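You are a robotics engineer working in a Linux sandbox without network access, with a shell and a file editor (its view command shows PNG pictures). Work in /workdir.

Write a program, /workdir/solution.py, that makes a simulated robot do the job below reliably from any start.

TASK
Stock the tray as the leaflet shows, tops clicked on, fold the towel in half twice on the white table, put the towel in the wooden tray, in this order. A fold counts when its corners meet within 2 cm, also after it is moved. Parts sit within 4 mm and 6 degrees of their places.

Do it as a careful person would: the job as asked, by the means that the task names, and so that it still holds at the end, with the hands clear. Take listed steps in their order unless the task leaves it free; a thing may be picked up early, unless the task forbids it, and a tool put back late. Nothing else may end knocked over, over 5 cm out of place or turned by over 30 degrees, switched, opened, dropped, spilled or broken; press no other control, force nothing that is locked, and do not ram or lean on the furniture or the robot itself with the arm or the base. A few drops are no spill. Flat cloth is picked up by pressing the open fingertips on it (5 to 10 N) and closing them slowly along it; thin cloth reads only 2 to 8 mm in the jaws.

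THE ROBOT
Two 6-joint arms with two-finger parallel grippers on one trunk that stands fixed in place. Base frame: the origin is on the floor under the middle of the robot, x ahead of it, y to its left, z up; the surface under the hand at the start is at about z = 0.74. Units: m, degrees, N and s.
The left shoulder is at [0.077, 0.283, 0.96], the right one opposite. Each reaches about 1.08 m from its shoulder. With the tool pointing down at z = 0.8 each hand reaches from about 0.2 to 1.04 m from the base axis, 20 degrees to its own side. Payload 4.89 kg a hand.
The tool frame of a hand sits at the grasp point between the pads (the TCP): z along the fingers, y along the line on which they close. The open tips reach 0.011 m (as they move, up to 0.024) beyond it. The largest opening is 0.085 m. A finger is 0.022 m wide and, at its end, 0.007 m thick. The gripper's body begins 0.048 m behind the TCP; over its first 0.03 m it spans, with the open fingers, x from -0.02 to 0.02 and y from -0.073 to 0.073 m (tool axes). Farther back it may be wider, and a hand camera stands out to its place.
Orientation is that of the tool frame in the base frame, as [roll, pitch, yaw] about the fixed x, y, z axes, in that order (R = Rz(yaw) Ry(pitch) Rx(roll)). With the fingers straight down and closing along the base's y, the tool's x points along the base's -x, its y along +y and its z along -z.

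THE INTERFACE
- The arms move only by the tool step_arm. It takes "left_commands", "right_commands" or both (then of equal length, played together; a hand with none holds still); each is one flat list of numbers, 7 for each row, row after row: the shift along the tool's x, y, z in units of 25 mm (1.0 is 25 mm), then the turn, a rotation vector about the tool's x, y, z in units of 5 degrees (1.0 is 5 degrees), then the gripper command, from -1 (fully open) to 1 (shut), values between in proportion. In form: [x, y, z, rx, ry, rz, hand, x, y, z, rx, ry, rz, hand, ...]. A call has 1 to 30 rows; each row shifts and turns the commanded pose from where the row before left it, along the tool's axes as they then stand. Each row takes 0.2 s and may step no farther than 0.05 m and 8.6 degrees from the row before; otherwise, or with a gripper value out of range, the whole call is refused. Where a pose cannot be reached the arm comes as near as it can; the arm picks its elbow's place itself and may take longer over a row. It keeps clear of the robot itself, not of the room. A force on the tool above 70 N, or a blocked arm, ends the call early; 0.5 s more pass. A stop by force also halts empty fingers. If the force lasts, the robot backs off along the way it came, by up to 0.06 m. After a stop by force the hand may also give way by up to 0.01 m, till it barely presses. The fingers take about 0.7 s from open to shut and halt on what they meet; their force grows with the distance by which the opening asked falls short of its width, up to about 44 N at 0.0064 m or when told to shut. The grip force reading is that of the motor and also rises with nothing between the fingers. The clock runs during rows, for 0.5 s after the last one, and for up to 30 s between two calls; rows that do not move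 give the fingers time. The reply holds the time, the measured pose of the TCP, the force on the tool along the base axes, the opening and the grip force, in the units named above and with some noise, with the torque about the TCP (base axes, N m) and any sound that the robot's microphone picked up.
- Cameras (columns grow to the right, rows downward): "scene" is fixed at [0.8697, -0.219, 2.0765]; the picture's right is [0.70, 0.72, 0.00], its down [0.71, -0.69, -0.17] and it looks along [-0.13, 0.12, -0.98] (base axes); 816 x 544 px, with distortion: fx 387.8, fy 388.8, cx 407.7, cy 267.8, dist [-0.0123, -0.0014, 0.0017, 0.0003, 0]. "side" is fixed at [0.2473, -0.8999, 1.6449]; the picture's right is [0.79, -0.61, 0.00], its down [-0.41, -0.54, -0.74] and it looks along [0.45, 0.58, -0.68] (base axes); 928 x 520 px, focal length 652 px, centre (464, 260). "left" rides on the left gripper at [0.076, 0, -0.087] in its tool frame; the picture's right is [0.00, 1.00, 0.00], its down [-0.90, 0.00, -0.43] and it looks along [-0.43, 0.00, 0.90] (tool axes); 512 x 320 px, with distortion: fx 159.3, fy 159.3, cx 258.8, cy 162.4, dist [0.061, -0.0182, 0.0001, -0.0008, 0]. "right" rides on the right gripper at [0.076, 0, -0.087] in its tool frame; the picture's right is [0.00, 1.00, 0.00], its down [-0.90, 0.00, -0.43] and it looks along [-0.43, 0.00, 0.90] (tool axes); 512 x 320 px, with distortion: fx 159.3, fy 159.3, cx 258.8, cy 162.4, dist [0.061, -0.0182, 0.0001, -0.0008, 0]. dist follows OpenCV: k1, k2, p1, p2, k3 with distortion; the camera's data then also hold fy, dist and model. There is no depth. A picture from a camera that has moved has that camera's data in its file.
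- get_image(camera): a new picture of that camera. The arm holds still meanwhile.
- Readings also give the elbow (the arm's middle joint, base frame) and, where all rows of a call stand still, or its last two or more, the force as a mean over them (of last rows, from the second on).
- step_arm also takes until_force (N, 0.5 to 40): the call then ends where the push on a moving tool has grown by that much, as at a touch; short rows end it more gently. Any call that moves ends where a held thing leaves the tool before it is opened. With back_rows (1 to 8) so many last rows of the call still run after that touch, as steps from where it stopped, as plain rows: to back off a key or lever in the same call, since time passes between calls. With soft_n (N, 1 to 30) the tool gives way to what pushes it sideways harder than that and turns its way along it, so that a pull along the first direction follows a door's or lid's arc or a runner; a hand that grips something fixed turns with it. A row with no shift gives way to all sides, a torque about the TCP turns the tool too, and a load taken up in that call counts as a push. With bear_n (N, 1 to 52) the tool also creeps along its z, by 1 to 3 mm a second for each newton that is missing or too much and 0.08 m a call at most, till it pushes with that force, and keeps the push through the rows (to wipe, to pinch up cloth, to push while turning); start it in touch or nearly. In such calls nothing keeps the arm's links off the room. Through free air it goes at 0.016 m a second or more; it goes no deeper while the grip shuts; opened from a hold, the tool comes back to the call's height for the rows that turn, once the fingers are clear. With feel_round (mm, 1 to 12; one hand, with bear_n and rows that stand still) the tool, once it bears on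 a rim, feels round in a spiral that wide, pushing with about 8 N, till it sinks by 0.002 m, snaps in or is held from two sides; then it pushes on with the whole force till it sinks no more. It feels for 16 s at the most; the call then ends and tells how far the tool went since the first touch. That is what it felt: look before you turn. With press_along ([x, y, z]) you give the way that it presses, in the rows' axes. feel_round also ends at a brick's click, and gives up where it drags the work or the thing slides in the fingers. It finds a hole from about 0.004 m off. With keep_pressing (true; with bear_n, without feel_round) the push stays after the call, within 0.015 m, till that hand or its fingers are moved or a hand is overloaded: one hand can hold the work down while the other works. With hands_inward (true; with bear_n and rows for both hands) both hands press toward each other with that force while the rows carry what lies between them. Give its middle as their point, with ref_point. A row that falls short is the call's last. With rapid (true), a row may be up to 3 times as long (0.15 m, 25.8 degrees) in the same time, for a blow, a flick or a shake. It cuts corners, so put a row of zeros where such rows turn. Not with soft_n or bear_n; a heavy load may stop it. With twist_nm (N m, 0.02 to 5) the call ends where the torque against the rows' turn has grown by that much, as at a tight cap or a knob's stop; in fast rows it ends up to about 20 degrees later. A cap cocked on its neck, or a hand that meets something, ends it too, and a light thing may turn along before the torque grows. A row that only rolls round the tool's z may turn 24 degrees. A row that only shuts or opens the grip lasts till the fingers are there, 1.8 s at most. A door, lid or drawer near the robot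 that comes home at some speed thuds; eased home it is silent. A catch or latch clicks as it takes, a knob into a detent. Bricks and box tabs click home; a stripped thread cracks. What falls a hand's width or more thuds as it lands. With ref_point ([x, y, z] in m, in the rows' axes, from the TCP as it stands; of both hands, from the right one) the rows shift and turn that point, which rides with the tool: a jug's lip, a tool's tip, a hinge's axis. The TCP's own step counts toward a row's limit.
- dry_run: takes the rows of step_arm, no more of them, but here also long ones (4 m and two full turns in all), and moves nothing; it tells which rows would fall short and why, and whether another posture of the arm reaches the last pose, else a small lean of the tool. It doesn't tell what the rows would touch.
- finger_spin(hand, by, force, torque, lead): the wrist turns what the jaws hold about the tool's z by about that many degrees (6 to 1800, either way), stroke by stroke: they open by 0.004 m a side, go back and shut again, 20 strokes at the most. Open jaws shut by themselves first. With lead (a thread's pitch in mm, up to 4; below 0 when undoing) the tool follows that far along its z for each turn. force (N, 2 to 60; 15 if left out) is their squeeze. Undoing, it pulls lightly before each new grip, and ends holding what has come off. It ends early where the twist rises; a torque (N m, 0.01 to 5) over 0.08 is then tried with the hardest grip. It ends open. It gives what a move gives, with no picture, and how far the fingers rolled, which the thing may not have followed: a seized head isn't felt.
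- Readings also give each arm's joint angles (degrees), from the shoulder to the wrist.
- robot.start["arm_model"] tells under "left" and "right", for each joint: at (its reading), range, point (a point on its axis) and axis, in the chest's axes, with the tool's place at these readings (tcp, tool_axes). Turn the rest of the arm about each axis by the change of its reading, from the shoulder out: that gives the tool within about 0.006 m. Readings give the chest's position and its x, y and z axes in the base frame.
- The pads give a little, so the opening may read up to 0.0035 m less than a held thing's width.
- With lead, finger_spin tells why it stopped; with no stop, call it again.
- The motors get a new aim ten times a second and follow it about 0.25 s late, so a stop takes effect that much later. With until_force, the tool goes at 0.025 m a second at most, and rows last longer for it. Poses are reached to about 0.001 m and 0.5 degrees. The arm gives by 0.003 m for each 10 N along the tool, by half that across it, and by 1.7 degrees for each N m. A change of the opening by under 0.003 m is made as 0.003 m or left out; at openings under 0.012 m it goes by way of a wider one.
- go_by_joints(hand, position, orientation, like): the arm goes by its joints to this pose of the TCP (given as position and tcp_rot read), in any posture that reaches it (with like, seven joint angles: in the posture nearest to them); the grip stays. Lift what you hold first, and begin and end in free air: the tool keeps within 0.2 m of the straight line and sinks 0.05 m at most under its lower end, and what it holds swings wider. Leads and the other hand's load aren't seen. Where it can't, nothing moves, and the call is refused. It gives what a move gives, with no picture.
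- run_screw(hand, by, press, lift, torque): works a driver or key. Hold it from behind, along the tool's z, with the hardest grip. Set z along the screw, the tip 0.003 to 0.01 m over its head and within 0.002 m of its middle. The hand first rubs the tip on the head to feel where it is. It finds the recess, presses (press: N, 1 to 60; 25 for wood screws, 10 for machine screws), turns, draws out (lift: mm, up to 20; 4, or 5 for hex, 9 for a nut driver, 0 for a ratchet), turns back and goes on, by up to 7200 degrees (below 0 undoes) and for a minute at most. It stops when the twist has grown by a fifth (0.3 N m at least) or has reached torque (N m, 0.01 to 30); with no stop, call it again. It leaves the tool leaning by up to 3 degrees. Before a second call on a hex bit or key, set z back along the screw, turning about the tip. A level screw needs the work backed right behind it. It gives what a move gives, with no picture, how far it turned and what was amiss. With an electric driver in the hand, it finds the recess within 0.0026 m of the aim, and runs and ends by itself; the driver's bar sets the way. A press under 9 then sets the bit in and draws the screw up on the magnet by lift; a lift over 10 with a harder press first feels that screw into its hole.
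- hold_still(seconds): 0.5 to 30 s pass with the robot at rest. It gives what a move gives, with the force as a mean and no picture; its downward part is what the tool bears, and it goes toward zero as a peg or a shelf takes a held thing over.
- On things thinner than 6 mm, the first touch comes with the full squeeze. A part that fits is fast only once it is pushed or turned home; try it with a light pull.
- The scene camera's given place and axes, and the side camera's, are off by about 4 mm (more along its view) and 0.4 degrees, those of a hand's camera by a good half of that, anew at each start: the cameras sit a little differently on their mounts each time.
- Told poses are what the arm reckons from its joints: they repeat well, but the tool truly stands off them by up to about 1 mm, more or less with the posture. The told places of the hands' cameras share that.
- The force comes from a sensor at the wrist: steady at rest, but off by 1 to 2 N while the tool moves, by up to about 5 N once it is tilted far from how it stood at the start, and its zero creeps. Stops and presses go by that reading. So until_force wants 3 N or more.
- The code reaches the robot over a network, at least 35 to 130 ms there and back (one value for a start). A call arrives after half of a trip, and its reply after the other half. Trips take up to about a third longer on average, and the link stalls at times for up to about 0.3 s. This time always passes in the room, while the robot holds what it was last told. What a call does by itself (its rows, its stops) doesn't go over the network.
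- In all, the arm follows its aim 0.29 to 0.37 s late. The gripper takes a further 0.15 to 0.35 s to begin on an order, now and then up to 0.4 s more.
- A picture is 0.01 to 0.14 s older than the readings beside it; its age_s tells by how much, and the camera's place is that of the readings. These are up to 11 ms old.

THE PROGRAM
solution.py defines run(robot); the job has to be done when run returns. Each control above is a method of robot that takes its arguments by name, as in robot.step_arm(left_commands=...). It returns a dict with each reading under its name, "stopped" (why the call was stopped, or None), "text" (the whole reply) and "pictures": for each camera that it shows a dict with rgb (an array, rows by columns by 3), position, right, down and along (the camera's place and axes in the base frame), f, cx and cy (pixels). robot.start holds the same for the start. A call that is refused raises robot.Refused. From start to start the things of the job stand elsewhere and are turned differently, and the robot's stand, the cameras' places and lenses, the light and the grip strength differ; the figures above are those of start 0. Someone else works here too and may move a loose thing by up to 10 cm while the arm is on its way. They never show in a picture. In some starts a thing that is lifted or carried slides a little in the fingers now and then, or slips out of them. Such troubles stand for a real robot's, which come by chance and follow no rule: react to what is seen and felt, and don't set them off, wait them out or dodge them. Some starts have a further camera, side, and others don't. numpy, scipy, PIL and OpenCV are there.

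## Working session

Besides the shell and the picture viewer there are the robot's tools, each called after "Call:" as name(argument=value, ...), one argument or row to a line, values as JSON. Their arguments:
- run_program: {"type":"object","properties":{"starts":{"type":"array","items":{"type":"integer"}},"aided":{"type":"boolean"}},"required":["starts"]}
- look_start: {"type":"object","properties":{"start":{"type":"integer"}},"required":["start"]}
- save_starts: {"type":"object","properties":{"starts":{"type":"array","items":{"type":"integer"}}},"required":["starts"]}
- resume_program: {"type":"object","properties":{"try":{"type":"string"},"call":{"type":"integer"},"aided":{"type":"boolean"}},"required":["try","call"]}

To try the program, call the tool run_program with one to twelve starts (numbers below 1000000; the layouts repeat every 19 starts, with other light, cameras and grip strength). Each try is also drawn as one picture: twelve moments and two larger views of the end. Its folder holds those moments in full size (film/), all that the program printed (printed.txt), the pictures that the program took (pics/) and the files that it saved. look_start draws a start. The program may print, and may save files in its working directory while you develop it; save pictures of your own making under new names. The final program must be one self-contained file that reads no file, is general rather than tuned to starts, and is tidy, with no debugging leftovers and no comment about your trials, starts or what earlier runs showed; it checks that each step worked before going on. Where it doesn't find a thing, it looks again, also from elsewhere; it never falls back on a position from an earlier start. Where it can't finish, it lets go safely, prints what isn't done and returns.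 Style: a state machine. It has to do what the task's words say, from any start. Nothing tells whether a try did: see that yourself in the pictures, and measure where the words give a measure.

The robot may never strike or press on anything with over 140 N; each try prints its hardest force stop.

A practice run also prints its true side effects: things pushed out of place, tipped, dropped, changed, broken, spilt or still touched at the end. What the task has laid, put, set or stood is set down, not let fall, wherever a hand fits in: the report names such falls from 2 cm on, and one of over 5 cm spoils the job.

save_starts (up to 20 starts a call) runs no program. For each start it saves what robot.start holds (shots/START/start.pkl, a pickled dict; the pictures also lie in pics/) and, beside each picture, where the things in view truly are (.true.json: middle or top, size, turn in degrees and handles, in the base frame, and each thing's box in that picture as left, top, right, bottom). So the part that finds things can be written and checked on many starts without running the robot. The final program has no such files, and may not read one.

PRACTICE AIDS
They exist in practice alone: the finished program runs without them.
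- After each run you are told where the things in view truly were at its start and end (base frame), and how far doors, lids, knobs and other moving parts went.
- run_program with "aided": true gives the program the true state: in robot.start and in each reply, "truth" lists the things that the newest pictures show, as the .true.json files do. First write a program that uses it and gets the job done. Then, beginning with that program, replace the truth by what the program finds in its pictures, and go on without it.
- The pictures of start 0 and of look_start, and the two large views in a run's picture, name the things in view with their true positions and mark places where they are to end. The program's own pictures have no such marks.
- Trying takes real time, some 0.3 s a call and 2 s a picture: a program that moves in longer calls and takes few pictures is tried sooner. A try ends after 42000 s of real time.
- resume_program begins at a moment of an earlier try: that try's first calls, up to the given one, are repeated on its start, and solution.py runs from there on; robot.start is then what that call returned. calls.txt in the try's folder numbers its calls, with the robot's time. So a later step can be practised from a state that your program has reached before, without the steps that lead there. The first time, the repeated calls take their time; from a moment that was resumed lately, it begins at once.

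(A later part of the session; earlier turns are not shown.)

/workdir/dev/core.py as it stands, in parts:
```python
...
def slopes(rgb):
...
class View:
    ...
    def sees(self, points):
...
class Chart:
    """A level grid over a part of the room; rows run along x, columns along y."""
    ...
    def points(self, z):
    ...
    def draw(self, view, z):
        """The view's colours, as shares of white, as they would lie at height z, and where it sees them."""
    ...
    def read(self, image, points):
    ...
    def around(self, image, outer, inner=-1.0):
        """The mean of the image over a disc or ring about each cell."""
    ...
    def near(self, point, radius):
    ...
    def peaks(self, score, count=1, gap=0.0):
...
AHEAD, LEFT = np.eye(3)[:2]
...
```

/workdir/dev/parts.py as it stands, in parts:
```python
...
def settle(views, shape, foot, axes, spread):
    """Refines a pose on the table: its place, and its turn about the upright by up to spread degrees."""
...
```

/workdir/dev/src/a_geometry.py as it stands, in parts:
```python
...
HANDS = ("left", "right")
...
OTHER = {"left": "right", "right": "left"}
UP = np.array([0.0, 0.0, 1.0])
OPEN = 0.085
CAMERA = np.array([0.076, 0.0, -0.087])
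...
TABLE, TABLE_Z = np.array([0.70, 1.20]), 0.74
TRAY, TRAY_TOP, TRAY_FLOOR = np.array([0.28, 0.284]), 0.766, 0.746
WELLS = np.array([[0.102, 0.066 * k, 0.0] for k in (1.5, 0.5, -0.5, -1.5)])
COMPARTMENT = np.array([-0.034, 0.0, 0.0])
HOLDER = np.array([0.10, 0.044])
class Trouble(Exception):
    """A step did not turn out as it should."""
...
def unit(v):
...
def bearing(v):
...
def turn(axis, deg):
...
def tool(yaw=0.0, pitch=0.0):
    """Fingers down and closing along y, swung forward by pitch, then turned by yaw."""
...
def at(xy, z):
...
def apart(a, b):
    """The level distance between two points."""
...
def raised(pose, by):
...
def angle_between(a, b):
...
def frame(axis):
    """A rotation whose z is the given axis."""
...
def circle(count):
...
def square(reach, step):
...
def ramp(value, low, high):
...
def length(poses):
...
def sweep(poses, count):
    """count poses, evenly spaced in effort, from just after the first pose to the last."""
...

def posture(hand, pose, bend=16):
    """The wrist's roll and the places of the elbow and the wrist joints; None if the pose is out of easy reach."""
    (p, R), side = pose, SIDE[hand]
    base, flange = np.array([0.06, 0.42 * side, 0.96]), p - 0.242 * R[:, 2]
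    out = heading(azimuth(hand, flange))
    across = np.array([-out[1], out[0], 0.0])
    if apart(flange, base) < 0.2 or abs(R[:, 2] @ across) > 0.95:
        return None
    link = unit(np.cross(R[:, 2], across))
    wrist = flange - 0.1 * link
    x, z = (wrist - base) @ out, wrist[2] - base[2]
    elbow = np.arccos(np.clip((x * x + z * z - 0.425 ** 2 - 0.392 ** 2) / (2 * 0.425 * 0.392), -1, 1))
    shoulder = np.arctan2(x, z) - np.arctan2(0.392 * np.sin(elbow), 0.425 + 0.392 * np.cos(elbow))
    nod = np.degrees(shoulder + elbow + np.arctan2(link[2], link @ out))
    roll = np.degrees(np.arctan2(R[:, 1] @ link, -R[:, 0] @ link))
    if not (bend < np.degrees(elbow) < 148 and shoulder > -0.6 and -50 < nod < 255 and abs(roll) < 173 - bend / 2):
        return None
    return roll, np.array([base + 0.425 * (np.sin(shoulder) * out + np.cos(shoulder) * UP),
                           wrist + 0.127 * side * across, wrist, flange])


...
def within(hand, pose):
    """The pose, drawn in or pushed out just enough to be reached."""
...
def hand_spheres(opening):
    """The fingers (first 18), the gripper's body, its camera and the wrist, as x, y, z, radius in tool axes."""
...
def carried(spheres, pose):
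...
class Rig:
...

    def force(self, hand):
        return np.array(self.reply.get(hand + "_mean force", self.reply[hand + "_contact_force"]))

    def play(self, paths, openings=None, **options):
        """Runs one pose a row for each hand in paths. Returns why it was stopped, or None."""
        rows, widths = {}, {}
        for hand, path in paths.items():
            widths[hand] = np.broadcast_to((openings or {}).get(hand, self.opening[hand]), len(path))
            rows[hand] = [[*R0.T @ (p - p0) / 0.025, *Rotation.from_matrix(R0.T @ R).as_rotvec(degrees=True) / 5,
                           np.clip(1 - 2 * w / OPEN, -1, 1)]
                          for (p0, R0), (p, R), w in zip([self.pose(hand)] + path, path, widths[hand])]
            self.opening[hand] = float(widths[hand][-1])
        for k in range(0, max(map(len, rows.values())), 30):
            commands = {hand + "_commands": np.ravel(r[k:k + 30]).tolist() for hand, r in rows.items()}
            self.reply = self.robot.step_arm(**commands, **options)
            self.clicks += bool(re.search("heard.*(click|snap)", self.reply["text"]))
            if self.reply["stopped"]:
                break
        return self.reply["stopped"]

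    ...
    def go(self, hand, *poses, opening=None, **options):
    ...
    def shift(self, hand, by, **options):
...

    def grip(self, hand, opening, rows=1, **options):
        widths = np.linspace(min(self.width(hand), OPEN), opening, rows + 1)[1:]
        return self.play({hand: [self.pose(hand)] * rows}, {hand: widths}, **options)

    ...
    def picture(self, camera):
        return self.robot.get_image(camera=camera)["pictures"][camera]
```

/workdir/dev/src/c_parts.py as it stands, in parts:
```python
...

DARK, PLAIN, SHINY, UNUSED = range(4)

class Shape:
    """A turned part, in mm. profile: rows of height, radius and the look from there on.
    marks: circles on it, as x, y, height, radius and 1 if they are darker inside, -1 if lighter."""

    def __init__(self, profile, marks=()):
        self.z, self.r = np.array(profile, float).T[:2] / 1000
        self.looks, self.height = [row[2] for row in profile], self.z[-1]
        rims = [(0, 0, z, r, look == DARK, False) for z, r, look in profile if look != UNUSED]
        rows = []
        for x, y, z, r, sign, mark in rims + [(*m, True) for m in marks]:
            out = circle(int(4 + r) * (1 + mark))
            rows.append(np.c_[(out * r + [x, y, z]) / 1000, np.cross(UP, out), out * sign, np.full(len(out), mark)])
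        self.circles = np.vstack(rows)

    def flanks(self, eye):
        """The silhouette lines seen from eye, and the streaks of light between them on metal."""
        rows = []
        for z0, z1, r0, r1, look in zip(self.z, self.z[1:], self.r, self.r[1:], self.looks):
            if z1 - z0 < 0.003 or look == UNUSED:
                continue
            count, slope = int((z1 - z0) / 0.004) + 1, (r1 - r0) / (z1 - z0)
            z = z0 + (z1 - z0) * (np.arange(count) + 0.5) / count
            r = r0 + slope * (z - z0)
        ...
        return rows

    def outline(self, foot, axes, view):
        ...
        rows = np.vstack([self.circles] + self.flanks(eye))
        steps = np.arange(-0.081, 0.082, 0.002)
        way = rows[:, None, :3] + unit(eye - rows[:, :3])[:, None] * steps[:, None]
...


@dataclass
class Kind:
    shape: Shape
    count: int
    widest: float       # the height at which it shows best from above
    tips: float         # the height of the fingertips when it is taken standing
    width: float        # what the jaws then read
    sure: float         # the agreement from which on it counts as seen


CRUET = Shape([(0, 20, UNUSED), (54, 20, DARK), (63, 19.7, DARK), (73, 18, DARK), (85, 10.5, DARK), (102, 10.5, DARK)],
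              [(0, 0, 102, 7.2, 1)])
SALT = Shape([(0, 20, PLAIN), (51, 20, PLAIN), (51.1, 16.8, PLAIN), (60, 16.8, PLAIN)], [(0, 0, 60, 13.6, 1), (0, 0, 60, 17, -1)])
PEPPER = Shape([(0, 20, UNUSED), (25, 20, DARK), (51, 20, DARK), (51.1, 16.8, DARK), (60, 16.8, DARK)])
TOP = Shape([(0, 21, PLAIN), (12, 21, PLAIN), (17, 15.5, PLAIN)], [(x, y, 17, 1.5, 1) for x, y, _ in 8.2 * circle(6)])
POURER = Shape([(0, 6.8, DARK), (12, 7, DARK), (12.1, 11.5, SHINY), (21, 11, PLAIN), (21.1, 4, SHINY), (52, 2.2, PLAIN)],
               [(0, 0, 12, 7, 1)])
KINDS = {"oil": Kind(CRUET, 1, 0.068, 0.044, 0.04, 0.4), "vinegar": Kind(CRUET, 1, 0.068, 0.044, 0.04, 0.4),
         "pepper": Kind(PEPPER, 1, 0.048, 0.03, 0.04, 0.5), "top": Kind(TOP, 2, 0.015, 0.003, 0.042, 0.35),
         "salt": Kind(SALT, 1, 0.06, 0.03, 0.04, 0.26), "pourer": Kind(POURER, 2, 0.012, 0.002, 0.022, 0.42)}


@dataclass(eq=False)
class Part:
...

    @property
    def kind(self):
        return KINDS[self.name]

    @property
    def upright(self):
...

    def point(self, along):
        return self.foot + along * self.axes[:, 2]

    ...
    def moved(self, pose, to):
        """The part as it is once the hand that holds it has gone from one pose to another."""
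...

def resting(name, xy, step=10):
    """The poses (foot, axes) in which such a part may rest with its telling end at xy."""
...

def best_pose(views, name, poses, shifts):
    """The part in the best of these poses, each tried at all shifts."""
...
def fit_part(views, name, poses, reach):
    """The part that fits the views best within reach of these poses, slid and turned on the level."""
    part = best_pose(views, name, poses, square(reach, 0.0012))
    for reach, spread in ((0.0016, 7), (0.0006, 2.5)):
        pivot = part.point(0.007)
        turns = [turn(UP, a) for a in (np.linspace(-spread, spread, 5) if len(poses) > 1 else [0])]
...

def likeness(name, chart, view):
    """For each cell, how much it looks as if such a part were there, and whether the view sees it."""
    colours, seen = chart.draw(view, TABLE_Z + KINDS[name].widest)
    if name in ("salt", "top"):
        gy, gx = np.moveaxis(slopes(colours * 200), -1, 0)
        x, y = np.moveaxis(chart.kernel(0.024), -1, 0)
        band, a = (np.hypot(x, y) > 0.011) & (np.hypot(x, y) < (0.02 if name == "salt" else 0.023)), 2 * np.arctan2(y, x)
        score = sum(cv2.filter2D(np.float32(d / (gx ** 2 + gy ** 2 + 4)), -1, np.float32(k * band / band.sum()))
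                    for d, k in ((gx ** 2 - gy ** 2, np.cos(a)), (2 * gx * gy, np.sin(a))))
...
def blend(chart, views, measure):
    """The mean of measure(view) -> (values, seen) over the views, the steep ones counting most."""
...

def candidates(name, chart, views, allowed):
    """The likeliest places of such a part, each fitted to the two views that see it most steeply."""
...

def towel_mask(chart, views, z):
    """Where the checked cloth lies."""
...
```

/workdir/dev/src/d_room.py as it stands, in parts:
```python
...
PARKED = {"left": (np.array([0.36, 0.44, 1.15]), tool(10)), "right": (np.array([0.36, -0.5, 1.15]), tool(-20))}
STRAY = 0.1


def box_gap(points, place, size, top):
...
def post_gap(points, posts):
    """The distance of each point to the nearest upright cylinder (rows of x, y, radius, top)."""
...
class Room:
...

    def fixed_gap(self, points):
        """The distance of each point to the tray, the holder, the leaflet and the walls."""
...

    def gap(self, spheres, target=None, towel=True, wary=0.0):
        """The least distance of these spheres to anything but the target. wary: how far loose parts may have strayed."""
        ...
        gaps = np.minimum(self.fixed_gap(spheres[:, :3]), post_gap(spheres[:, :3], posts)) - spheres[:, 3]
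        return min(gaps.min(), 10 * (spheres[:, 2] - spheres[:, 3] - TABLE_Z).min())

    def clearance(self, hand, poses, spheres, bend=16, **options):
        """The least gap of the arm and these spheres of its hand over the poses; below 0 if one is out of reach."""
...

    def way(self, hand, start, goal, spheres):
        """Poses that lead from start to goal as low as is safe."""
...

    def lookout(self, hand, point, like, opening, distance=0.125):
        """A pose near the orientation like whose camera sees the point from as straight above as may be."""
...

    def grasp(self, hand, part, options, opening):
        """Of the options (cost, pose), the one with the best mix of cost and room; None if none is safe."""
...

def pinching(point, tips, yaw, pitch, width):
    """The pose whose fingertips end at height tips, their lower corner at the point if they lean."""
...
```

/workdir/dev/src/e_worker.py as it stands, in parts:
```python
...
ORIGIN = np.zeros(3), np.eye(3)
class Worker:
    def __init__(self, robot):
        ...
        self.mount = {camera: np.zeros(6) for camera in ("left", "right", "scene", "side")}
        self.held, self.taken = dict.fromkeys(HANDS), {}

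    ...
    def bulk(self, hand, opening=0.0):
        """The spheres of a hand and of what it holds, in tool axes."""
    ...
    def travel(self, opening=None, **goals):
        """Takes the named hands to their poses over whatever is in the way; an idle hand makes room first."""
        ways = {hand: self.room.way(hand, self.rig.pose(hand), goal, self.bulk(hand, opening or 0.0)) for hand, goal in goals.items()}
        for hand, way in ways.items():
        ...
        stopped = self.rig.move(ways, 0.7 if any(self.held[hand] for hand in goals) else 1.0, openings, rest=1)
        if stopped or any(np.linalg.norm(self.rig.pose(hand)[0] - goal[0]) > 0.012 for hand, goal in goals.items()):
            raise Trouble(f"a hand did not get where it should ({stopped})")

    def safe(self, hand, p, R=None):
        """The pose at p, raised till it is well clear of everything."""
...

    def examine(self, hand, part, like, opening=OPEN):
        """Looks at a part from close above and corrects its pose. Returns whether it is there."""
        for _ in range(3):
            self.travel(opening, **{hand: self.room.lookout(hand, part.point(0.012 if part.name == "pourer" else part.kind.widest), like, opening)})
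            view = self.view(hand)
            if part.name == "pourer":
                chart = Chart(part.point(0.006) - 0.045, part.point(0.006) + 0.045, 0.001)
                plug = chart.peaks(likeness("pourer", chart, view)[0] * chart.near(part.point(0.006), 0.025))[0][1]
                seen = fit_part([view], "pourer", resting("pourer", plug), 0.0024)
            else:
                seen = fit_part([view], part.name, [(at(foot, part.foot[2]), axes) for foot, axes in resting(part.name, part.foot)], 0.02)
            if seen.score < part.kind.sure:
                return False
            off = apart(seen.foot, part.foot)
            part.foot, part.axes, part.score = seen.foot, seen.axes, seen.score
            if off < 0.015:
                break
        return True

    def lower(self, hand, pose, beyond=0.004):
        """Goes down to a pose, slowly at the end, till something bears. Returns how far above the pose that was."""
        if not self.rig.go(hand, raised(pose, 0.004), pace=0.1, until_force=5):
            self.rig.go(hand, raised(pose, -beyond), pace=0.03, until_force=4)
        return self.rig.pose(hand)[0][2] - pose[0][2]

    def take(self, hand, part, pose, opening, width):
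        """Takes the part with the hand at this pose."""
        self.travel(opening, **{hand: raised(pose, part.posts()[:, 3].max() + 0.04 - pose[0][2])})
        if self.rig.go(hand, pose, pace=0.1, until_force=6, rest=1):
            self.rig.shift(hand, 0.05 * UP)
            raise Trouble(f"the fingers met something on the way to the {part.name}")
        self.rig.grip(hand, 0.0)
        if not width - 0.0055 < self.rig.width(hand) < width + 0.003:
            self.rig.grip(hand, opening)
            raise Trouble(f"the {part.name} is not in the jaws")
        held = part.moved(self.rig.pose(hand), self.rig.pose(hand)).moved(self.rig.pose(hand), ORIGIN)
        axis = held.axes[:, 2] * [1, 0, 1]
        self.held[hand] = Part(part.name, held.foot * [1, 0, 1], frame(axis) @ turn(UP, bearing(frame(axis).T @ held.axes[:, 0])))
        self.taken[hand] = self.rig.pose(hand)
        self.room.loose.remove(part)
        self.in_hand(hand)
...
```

```bash
cd /workdir && cp -r dev/src dev/src_old1 && python - <<'E'
import re
def sub(f,a,b,n=1):
    s=open(f).read(); assert s.count(a)>=1,(f,a); open(f,'w').write(s.replace(a,b) if n==0 else s.replace(a,b,n))
A='dev/src/a_geometry.py'
sub(A,"UP = np.array([0.0, 0.0, 1.0])\n","AHEAD, LEFT, UP = np.eye(3)\n")
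sub(A,"COMPARTMENT = np.array([-0.034, 0.0, 0.0])","HOLLOW, HOLLOW_MIDDLE = np.array([0.198, 0.27]), np.array([-0.034, 0.0, 0.0])")
sub(A,"def posture(hand, pose, bend=16):","def posture(hand, pose, bend=16, fold=148):")
sub(A,"bend < np.degrees(elbow) < 148","bend < np.degrees(elbow) < fold")
sub(A,"""            self.reply = self.robot.step_arm(**commands, **options)
            self.clicks += bool(re.search("heard.*(click|snap)", self.reply["text"]))
""","""            self.reply = self.listen(self.robot.step_arm(**commands, **options))
""")
sub(A,"""    def play(self, paths""","""    def listen(self, reply):
        self.clicks += bool(re.search("heard.*(click|snap)", reply["text"]))
        return reply

    def play(self, paths""")
sub(A,"""        return self.robot.get_image(camera=camera)["pictures"][camera]""","""        return self.listen(self.robot.get_image(camera=camera))["pictures"][camera]""")
sub(A,"""    def force(self, hand):
        return np.array(self.reply.get(hand + "_mean force", self.reply[hand + "_contact_force"]))

""","")
sub(A,"""    def grip(self, hand""","""    def settle(self, hands, rows=3):
        return self.play({hand: [self.pose(hand)] * rows for hand in hands})

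    def grip(self, hand""")
C='dev/src/c_parts.py'
sub(C,"DARK, PLAIN, SHINY, UNUSED = range(4)","DARK, PLAIN, SHINY = range(3)")
sub(C,'''    marks: circles on it, as x, y, height, radius and 1 if they are darker inside, -1 if lighter."""

    def __init__(self, profile, marks=()):''','''    marks: circles on it, as x, y, height, radius and 1 if they are darker inside, -1 if lighter, else 0.
    shade: the height below which its outline is unclear while it stands."""

    def __init__(self, profile, marks=(), shade=0):''')
sub(C,"self.looks, self.height = [row[2] for row in profile], self.z[-1]","self.looks, self.height, self.shade = [row[2] for row in profile], self.z[-1], shade / 1000")
sub(C," for z, r, look in profile if look != UNUSED]"," for z, r, look in profile]")
sub(C,"if z1 - z0 < 0.003 or look == UNUSED:","if z1 - z0 < 0.003:")
sub(C,"""        steps = np.arange(-0.081""","""        rows = rows[rows[:, 2] >= self.shade * (axes[2, 2] > 0.9)]
        steps = np.arange(-0.081""")
s=open(C).read()
a=s.index("@dataclass\nclass Kind"); b=s.index("@dataclass(eq=False)")
s=s[:a]+'''@dataclass
class Kind:
    shape: Shape
    count: int
    telling: float      # the height on it of what shows best from above
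    tips: float         # the height of the fingertips when it is taken standing
    width: float        # what the jaws then read
    sure: float         # the agreement from which on it counts as seen


CRUET = Shape([(0, 20, DARK), (31, 20, PLAIN), (54, 20, DARK), (63, 19.7, DARK), (73, 18, DARK), (85, 10.5, DARK), (102, 10.5, DARK)],
              [(0, 0, 102, 7.2, 1)], shade=54)
SALT = Shape([(0, 20, PLAIN), (51, 20, PLAIN), (51.1, 16.8, PLAIN), (60, 16.8, PLAIN)], [(0, 0, 60, 13.6, 1), (0, 0, 60, 17, -1)])
PEPPER = Shape([(0, 20, DARK), (25, 20, DARK), (51, 20, DARK), (51.1, 16.8, DARK), (60, 16.8, DARK)], shade=25)
TOP = Shape([(0, 21, PLAIN), (12, 21, PLAIN), (17, 15.5, PLAIN)], [(x, y, 17, 1.5, 1) for x, y, _ in 8.2 * circle(6)] + [(0, 0, 0, 17.4, 0)])
POURER = Shape([(0, 6.8, DARK), (12, 7, DARK), (12.1, 11.5, SHINY), (21, 11, PLAIN), (21.1, 4, SHINY), (52, 2.2, PLAIN)],
               [(0, 0, 12, 7, 1)])
KINDS = {"oil": Kind(CRUET, 1, 0.068, 0.044, 0.04, 0.4), "vinegar": Kind(CRUET, 1, 0.068, 0.044, 0.04, 0.4),
         "pepper": Kind(PEPPER, 1, 0.048, 0.03, 0.04, 0.35), "top": Kind(TOP, 2, 0.015, 0.003, 0.042, 0.35),
         "salt": Kind(SALT, 1, 0.06, 0.03, 0.04, 0.26), "pourer": Kind(POURER, 2, 0.006, 0.002, 0.022, 0.42)}


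'''+s[b:]
s=s.replace('''    def point(self, along):''','''    @property
    def lying(self):
        return abs(self.axes[2, 2]) < 0.5

    def point(self, along):''')
a=s.index("def resting("); b=s.index("def best_pose")
s=s[:a]+'''def resting(name, ground, fallen=False, step=10):
    """The poses (foot, axes) in which such a part may rest over a point of the ground; fallen: also on its side or head."""
    def lying(lean, height, along):
        turns = [turn(UP, yaw) @ turn(LEFT, lean) for yaw in range(0, 360, step)]
        return [(ground + height * UP - along * axes[:, 2], axes) for axes in turns]

    if name == "pourer":
        return lying(94, 0.0117, 0.006)
    if name == "top":
        return [(ground, turn(UP, yaw)) for yaw in range(0, 60, 10)] + [(ground + TOP.height * UP, turn(LEFT, 180))] * fallen
    return [(ground, np.eye(3))] + lying(90, 0.02, KINDS[name].shape.height / 2) * fallen


'''+s[b:]
s=s.replace("pivot = part.point(0.007)",'pivot = part.point(0.007) if name == "pourer" else part.middle()')
s=s.replace('''    """For each cell, how much it looks as if such a part were there, and whether the view sees it."""
    colours, seen = chart.draw(view, TABLE_Z + KINDS[name].widest)
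    if name in ("salt", "top"):
''','''    """For each cell, how much it looks as if such a part were there, and whether the view sees it."""
    colours, seen = chart.draw(view, TABLE_Z + (0.012 if name == "pourer" else 0.02 if lying else KINDS[name].telling))
    if name == "salt" and lying:
        score = 2 * chart.around(ramp(np.linalg.norm(slopes(colours * 200), axis=-1), 2, 8), 0.033)
        score *= ramp(chart.around(ramp(np.ptp(colours, axis=2), 0.2, 0.1) * ramp(colours.min(axis=2), 0.3, 0.5), 0.036), 0.75, 0.95)
    elif name in ("salt", "top"):
''').replace("def likeness(name, chart, view):","def likeness(name, chart, view, lying=False):")
a=s.index("def candidates("); b=s.index("def towel_mask")
s=s[:a]+'''def candidates(name, chart, views, allowed, ground, fallen):
    """The likeliest places of such a part, each fitted to the two views that see it most steeply."""
    found = []
    for lying in {False, fallen and name not in ("pourer", "top")}:
        likely = blend(chart, views, lambda view: likeness(name, chart, view, lying))
        for level, xy in chart.peaks(np.where(allowed, likely, -1), KINDS[name].count + 3, 0.03):
            seeing = sorted((v for v in views if v.sees(at(xy, 0.77) + 0.02 * circle(6)).all()), key=lambda v: apart(v.position, xy))
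            if seeing and level > 0.15:
                reach = 0.004 if name == "pourer" else 0.03 if lying else 0.012
                part = fit_part(seeing[:2], name, resting(name, ground(xy), lying or fallen and name == "top", 20), reach)
                found.append((part.score + 0.6 * min(level, 0.3 if fallen else 1), part))
    best = []
    for _, part in sorted(found, key=lambda f: -f[0]):
        if all(apart(part.middle(), other.middle()) > 0.015 for other in best):
            best.append(part)
    return best


'''+s[b:]
s=s.replace("square(reach, 0.0012))","square(reach, max(0.0012, reach / 20)))")
open(C,'w').write(s)

D='dev/src/d_room.py'
s=open(D).read()
a=s.index("    def fixed_gap"); b=s.index("    def gap(")
s=s[:a]+'''    def in_hollow(self, points):
        """How far each point lies inside the walls of the tray's compartment."""
        local = (points - at(self.tray, 0)) @ turn(UP, self.tray[2]) - HOLLOW_MIDDLE
        return (HOLLOW / 2 - np.abs(local[..., :2])).min(axis=-1)

    def floor(self, points):
        return np.where(self.in_hollow(points) > 0, TRAY_FLOOR, TABLE_Z)

    def ground(self, xy):
        return at(xy, self.floor(at(xy, 0)))

    def fixed_gap(self, points):
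        """The distance of each point to the tray's sides, the holder, the leaflet and the walls."""
        back, across, up = ((points - at(self.leaflet, TABLE_Z)) @ turn(UP, self.leaflet[2])).T
        sides, inside = np.c_[0.485 * up - 0.875 * (back + 0.1), np.abs(across) - 0.215, up - 0.27], self.in_hollow(points)
        tray = np.where(inside > 0, np.hypot(inside, np.maximum(points[:, 2] - TRAY_TOP, 0)), box_gap(points, self.tray, TRAY, TRAY_TOP))
        return np.min([tray, box_gap(points, self.holder, HOLDER, TABLE_Z + 0.02),
                       np.linalg.norm(np.maximum(sides, 0), axis=1) + np.minimum(sides.max(axis=1), 0),
                       self.table[0] + 0.35 - points[:, 0], self.table[1] + 0.68 - points[:, 1]], axis=0)

    def free_gap(self, points):
        """The distance of each point to all that stands or lies on the table, and to the table's edges."""
        posts = np.vstack([self.towel] + [part.posts() for part in self.loose])
        return np.min([self.fixed_gap(points), post_gap(points, posts), (TABLE / 2 - np.abs(points[:, :2] - self.table)).min(axis=1)], axis=0)

'''+s[b:]
s=s.replace("10 * (spheres[:, 2] - spheres[:, 3] - TABLE_Z).min())","10 * (spheres[:, 2] - spheres[:, 3] - self.floor(spheres[:, :3])).min())")
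a=s.index("    def way("); b=s.index("    def lookout(")
s=s[:a]+'''    def way(self, hand, start, goal, spheres, laden):
        """Poses that lead from start to goal as low as is safe. A load goes round things rather than over them."""
        half, aside, tried = sweep([start, goal], 2)[0][1], unit(np.cross(UP, goal[0] - start[0])), []
        options = [(rise, bow) for rise in np.arange(0, 0.36, 0.02) for bow in np.arange(-3, 4) * 0.07]
        for rise, bow in sorted(options, key=lambda o: o[0] + abs(o[1]) * (0.2 if laden else 5)):
            a, b = (within(hand, (at(p, max(p[2], min(start[0][2], goal[0][2]) + rise)), R)) for p, R in (start, goal))
            middle = (a[0] + b[0]) / 2 + bow * aside
            if bow and (np.abs(middle[:2] - self.table) > TABLE / 2 - 0.1).any():
                continue
            for R in (half, turn(UP, 180) @ half):
                way = [a, within(hand, (middle, R)), b]
                gap = self.clearance(hand, sweep(way, int(2 * length(way)) + 2), spheres, 6, wary=0.0 if laden else STRAY)
                if gap > (0.018 if laden else 0.012):
                    return way + [goal]
                tried.append((gap, way + [goal]))
                if gap > -1:
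                    break
        gap, way = max(tried, key=lambda t: t[0])
        if gap < -0.02:
            raise Trouble(f"no clear way for the {hand} hand")
        return way

'''+s[b:]
a=s.index("    def grasp("); b=s.index("def pinching(")
s=s[:a]+'''    def grasp(self, hand, part, options):
        """Of the options (cost, pose, width), the grasp with the best mix of cost and room; None if none is safe."""
        for play in (0.018, 0.01):
            scored = []
            for cost, pose, width in options:
                spheres = hand_spheres(width + play)
                gap = self.clearance(hand, [pose, raised(pose, 0.1)], spheres, target=part, towel=False)
                body = carried(spheres[18:], pose)
                if gap > 0.002 and (post_gap(body[:, :3], part.posts()) - body[:, 3]).min() > 0.003:
                    cloth = (post_gap(carried(spheres, pose)[:, :3], self.towel) - spheres[:, 3]).min()
                    scored.append((cost + 4000 * max(0.015 - gap, 0) + 1500 * max(0.01 - cloth, 0), Grasp(pose, width, width + play)))
            if scored:
                return min(scored, key=lambda s: s[0])[1]
        return None

    def plain_grasp(self, hand, part, like, pitches=(0, 12, -12, 25, -25, 38, 50)):
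        """A grasp across the part, with as little lean as may be."""
        kind, floor = part.kind, self.floor(part.middle())
        yaws = bearing(part.axes[:, 2]) + np.array([0, 180]) if part.lying else np.arange(0, 360, 15)
        if part.name == "pourer":
            holds = [(0, part.point(0.0165), kind.tips, kind.width), (40, part.point(0.035), kind.tips, SPOUT)]
        else:
            holds = [(0, part.point(0.035), 0.008, kind.width) if part.lying else (0, part.foot, kind.tips, kind.width)]
        options = [(cost + abs(pitch), pinching(point, floor + tips, yaw, pitch, width), width)
                   for cost, point, tips, width in holds for yaw in yaws for pitch in pitches]
        return self.grasp(hand, part, [(cost + 0.1 * angle_between(pose[1], like), pose, width) for cost, pose, width in options])

    def final_grasp(self, part):
        """The grasp with which the right hand can fit the part; None if there is none."""
        if not part.lying:
            return self.plain_grasp("right", part, tool(70), [0]) if part.upright else None
        along, tips, width = (0.035, 0.0015, SPOUT) if part.name == "pourer" else (0.038, 0.007, part.kind.width)
        pose = pinching(part.point(along), self.floor(part.middle()) + tips, bearing(part.axes[:, 2]), -45, width)
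        return self.grasp("right", part, [(0, pose, width)])


'''+s[b:]
s=s.replace("STRAY = 0.1\n",'''STRAY, SPOUT = 0.1, 0.0065


@dataclass
class Grasp:
    pose: tuple
    width: float        # what the jaws read once they hold the part
    opening: float      # their opening on the way there
''')
open(D,'w').write(s)

E_='dev/src/e_worker.py'
s=open(E_).read()
s=s.replace("self.bulk(hand, opening or 0.0)) for hand, goal in goals.items()}","self.bulk(hand, opening or 0.0), bool(self.held[hand]))\n                for hand, goal in goals.items()}")
s=s.replace('''        if stopped or any(np.linalg.norm(self.rig.pose(hand)[0] - goal[0]) > 0.012 for hand, goal in goals.items()):
''','''        if not stopped and self.short_of(goals) > 0.002:
            stopped = self.rig.settle(goals)
        if stopped or self.short_of(goals) > 0.012:
''').replace('''    def safe(self''','''    def short_of(self, goals):
        return max(np.linalg.norm(self.rig.pose(hand)[0] - goal[0]) for hand, goal in goals.items())

    def safe(self''')
a=s.index("    def examine(")
s=s[:a]+'''    def examine(self, hand, part, like, opening=OPEN):
        """Looks at a part from close above and corrects its pose. Returns whether it is there."""
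        room = self.room
        for _ in range(3):
            point = part.point(part.kind.telling) if part.upright or part.name == "pourer" else part.middle()
            distance = 0.17 if part.lying and part.name != "pourer" else 0.125
            self.travel(opening, **{hand: room.lookout(hand, point, like, opening, distance)})
            view = self.view(hand)
            if part not in room.loose:
                seen = fit_part([view], part.name, [(part.foot, turn(UP, yaw)) for yaw in range(0, 60 if part.name == "top" else 1, 10)], 0.008)
            elif part.name == "pourer":
                chart = Chart(point - 0.045, point + 0.045, 0.001)
                plug = chart.peaks(likeness("pourer", chart, view)[0] * chart.near(point, 0.025))[0][1]
                seen = fit_part([view], "pourer", resting("pourer", room.ground(plug)), 0.0024)
            else:
                seen = fit_part([view], part.name, resting(part.name, room.ground(point), part.name in self.fallen, 15), 0.02)
            if seen.score < part.kind.sure:
                return False
            off = apart(seen.foot, part.foot)
            part.foot, part.axes, part.score = seen.foot, seen.axes, seen.score
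            if off < 0.015:
                break
        return True

    def has(self, hand):
        """Whether the hand still holds its part."""
        return self.held[hand] is not None and self.rig.width(hand) > self.taken[hand].width / 2

    def lower(self, hand, pose):
        """Goes down to a pose, slowly at the end, till something bears. Returns how far above the pose that was."""
        if not self.rig.go(hand, raised(pose, 0.004), pace=0.1, until_force=5):
            self.rig.go(hand, raised(pose, -0.009), pace=0.03, until_force=4)
        return self.rig.pose(hand)[0][2] - pose[0][2]

    def shut_on(self, hand, part, grasp):
        """Shuts the jaws on a part and notes how it sits in them."""
        self.rig.grip(hand, 0.0)
        if not grasp.width - 0.0055 < self.rig.width(hand) < grasp.width + 0.003:
            self.rig.grip(hand, grasp.opening)
            raise Trouble(f"the {part.name} is not in the jaws")
        held = part.moved(self.rig.pose(hand), ORIGIN)
        self.held[hand] = Part(part.name, held.foot * [1, 0, 1], frame(held.axes[:, 2] * [1, 0, 1]))
        self.taken[hand] = grasp

    def take(self, hand, part, grasp):
        self.travel(grasp.opening, **{hand: raised(grasp.pose, part.posts()[:, 3].max() + 0.04 - grasp.pose[0][2])})
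        if self.rig.go(hand, grasp.pose, pace=0.1, until_force=6, rest=1):
            self.rig.shift(hand, 0.05 * UP)
            raise Trouble(f"the fingers met something on the way to the {part.name}")
        self.shut_on(hand, part, grasp)
        self.room.loose.remove(part)

    def let_go(self, hand):
        """Opens the hand a little and returns the part as it then stands."""
        part = self.held[hand].moved(ORIGIN, self.rig.pose(hand))
        self.rig.grip(hand, self.rig.width(hand) + 0.016, rows=2)
        self.held[hand] = None
        return part
'''
s=s.replace("self.held, self.taken = dict.fromkeys(HANDS), {}","self.held, self.taken, self.fallen = dict.fromkeys(HANDS), {}, set()")
open(E_,'w').write(s)
E
git -C /workdir status 2>/dev/null | head -1; sed -n '/STATE pick \[(.salt/,+22p' runs/007_start7/log.txt | cut -c1-150 | head -30; sed -n '/STATE fetch \[(.salt/,+16p' runs/007_start7/log.txt | cut -c1-150 | head -20
```

```text
[612|288|c163] STATE pick [('salt', 2)]
[615|288|c164]     step_arm 1  R [852.1, -333.6, 908.4] F[-0.7, -0.4, 1.1] w22.7 
[624|290|c165]     step_arm 22  R [611.0, 136.3, 836.9] F[-0.6, 0.0, 0.3] w60.0 
[624|295|c166]     view 55 right
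[624|295|c166]   examine right salt True [678.2, 98.5, 740.0] dir 0 score 0.27 err [-0.8, -0.5, 0.0] tilt 0
[626|295|c167]     step_arm 3  R [678.3, 98.6, 840.4] F[-0.4, 0.5, 0.1] w60.0 
[637|296|c168]     step_arm 11 {'until_force': 6} R [678.4, 98.7, 791.9] F[-0.1, -0.5, 1.3] w56.8 
[648|299|c169]     step_arm 1  R [678.4, 98.4, 792.7] F[-0.8, -0.7, 2.9] w42.0 
[649|301|c170]     view 56 right
[649|301|c170]   in_hand salt d [13.2, 0.0, -12.9] tilt 11.7 score 0.21 held err [0.2, 0.4, 0.0] tilt 0 seen err [6.3, -3.1, 12.3] tilt 0
[649|301|c170] STATE fit [('salt', 2)]
[703|301|c171]     step_arm 27  R [872.2, -398.0, 833.1] F[-0.6, -0.1, -0.6] w42.5 
[705|307|c172]     view 57 right
[705|307|c172]   in_hand salt d [8.1, 0.0, -4.1] tilt -6.3 score 0.23 held err [0.3, 0.2, -0.6] tilt 1 seen err [0.3, -11.2, 3.3] tilt 1
[721|307|c173]     step_arm 3  R [871.0, -398.5, 822.9] F[-0.6, -0.1, 0.1] w42.5 
[744|309|c174]     step_arm 5 {'until_force': 5} R [870.5, -398.4, 806.0] F[-1.2, -0.4, 1.8] w42.5 
[744|311|c174]   lower 7.3
[765|311|c175]     step_arm 2  R [870.5, -398.5, 806.1] F[-0.6, 0.0, 0.8] w58.5 
[765|313|c175] STATE check [('salt', 2)]
[775|313|c176]     step_arm 1  R [871.0, -398.5, 825.9] F[-0.4, 0.3, 0.7] w58.5 
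[792|314|c177]     step_arm 3  R [870.8, -323.6, 863.4] F[-0.4, -1.3, 0.2] w58.5 
[794|316|c178]     view 58 right
[794|316|c178]   examine right salt True [869.5, -399.9, 746.0] dir 0 score 0.66 err [-0.5, -0.9, 0.0] tilt 0
```

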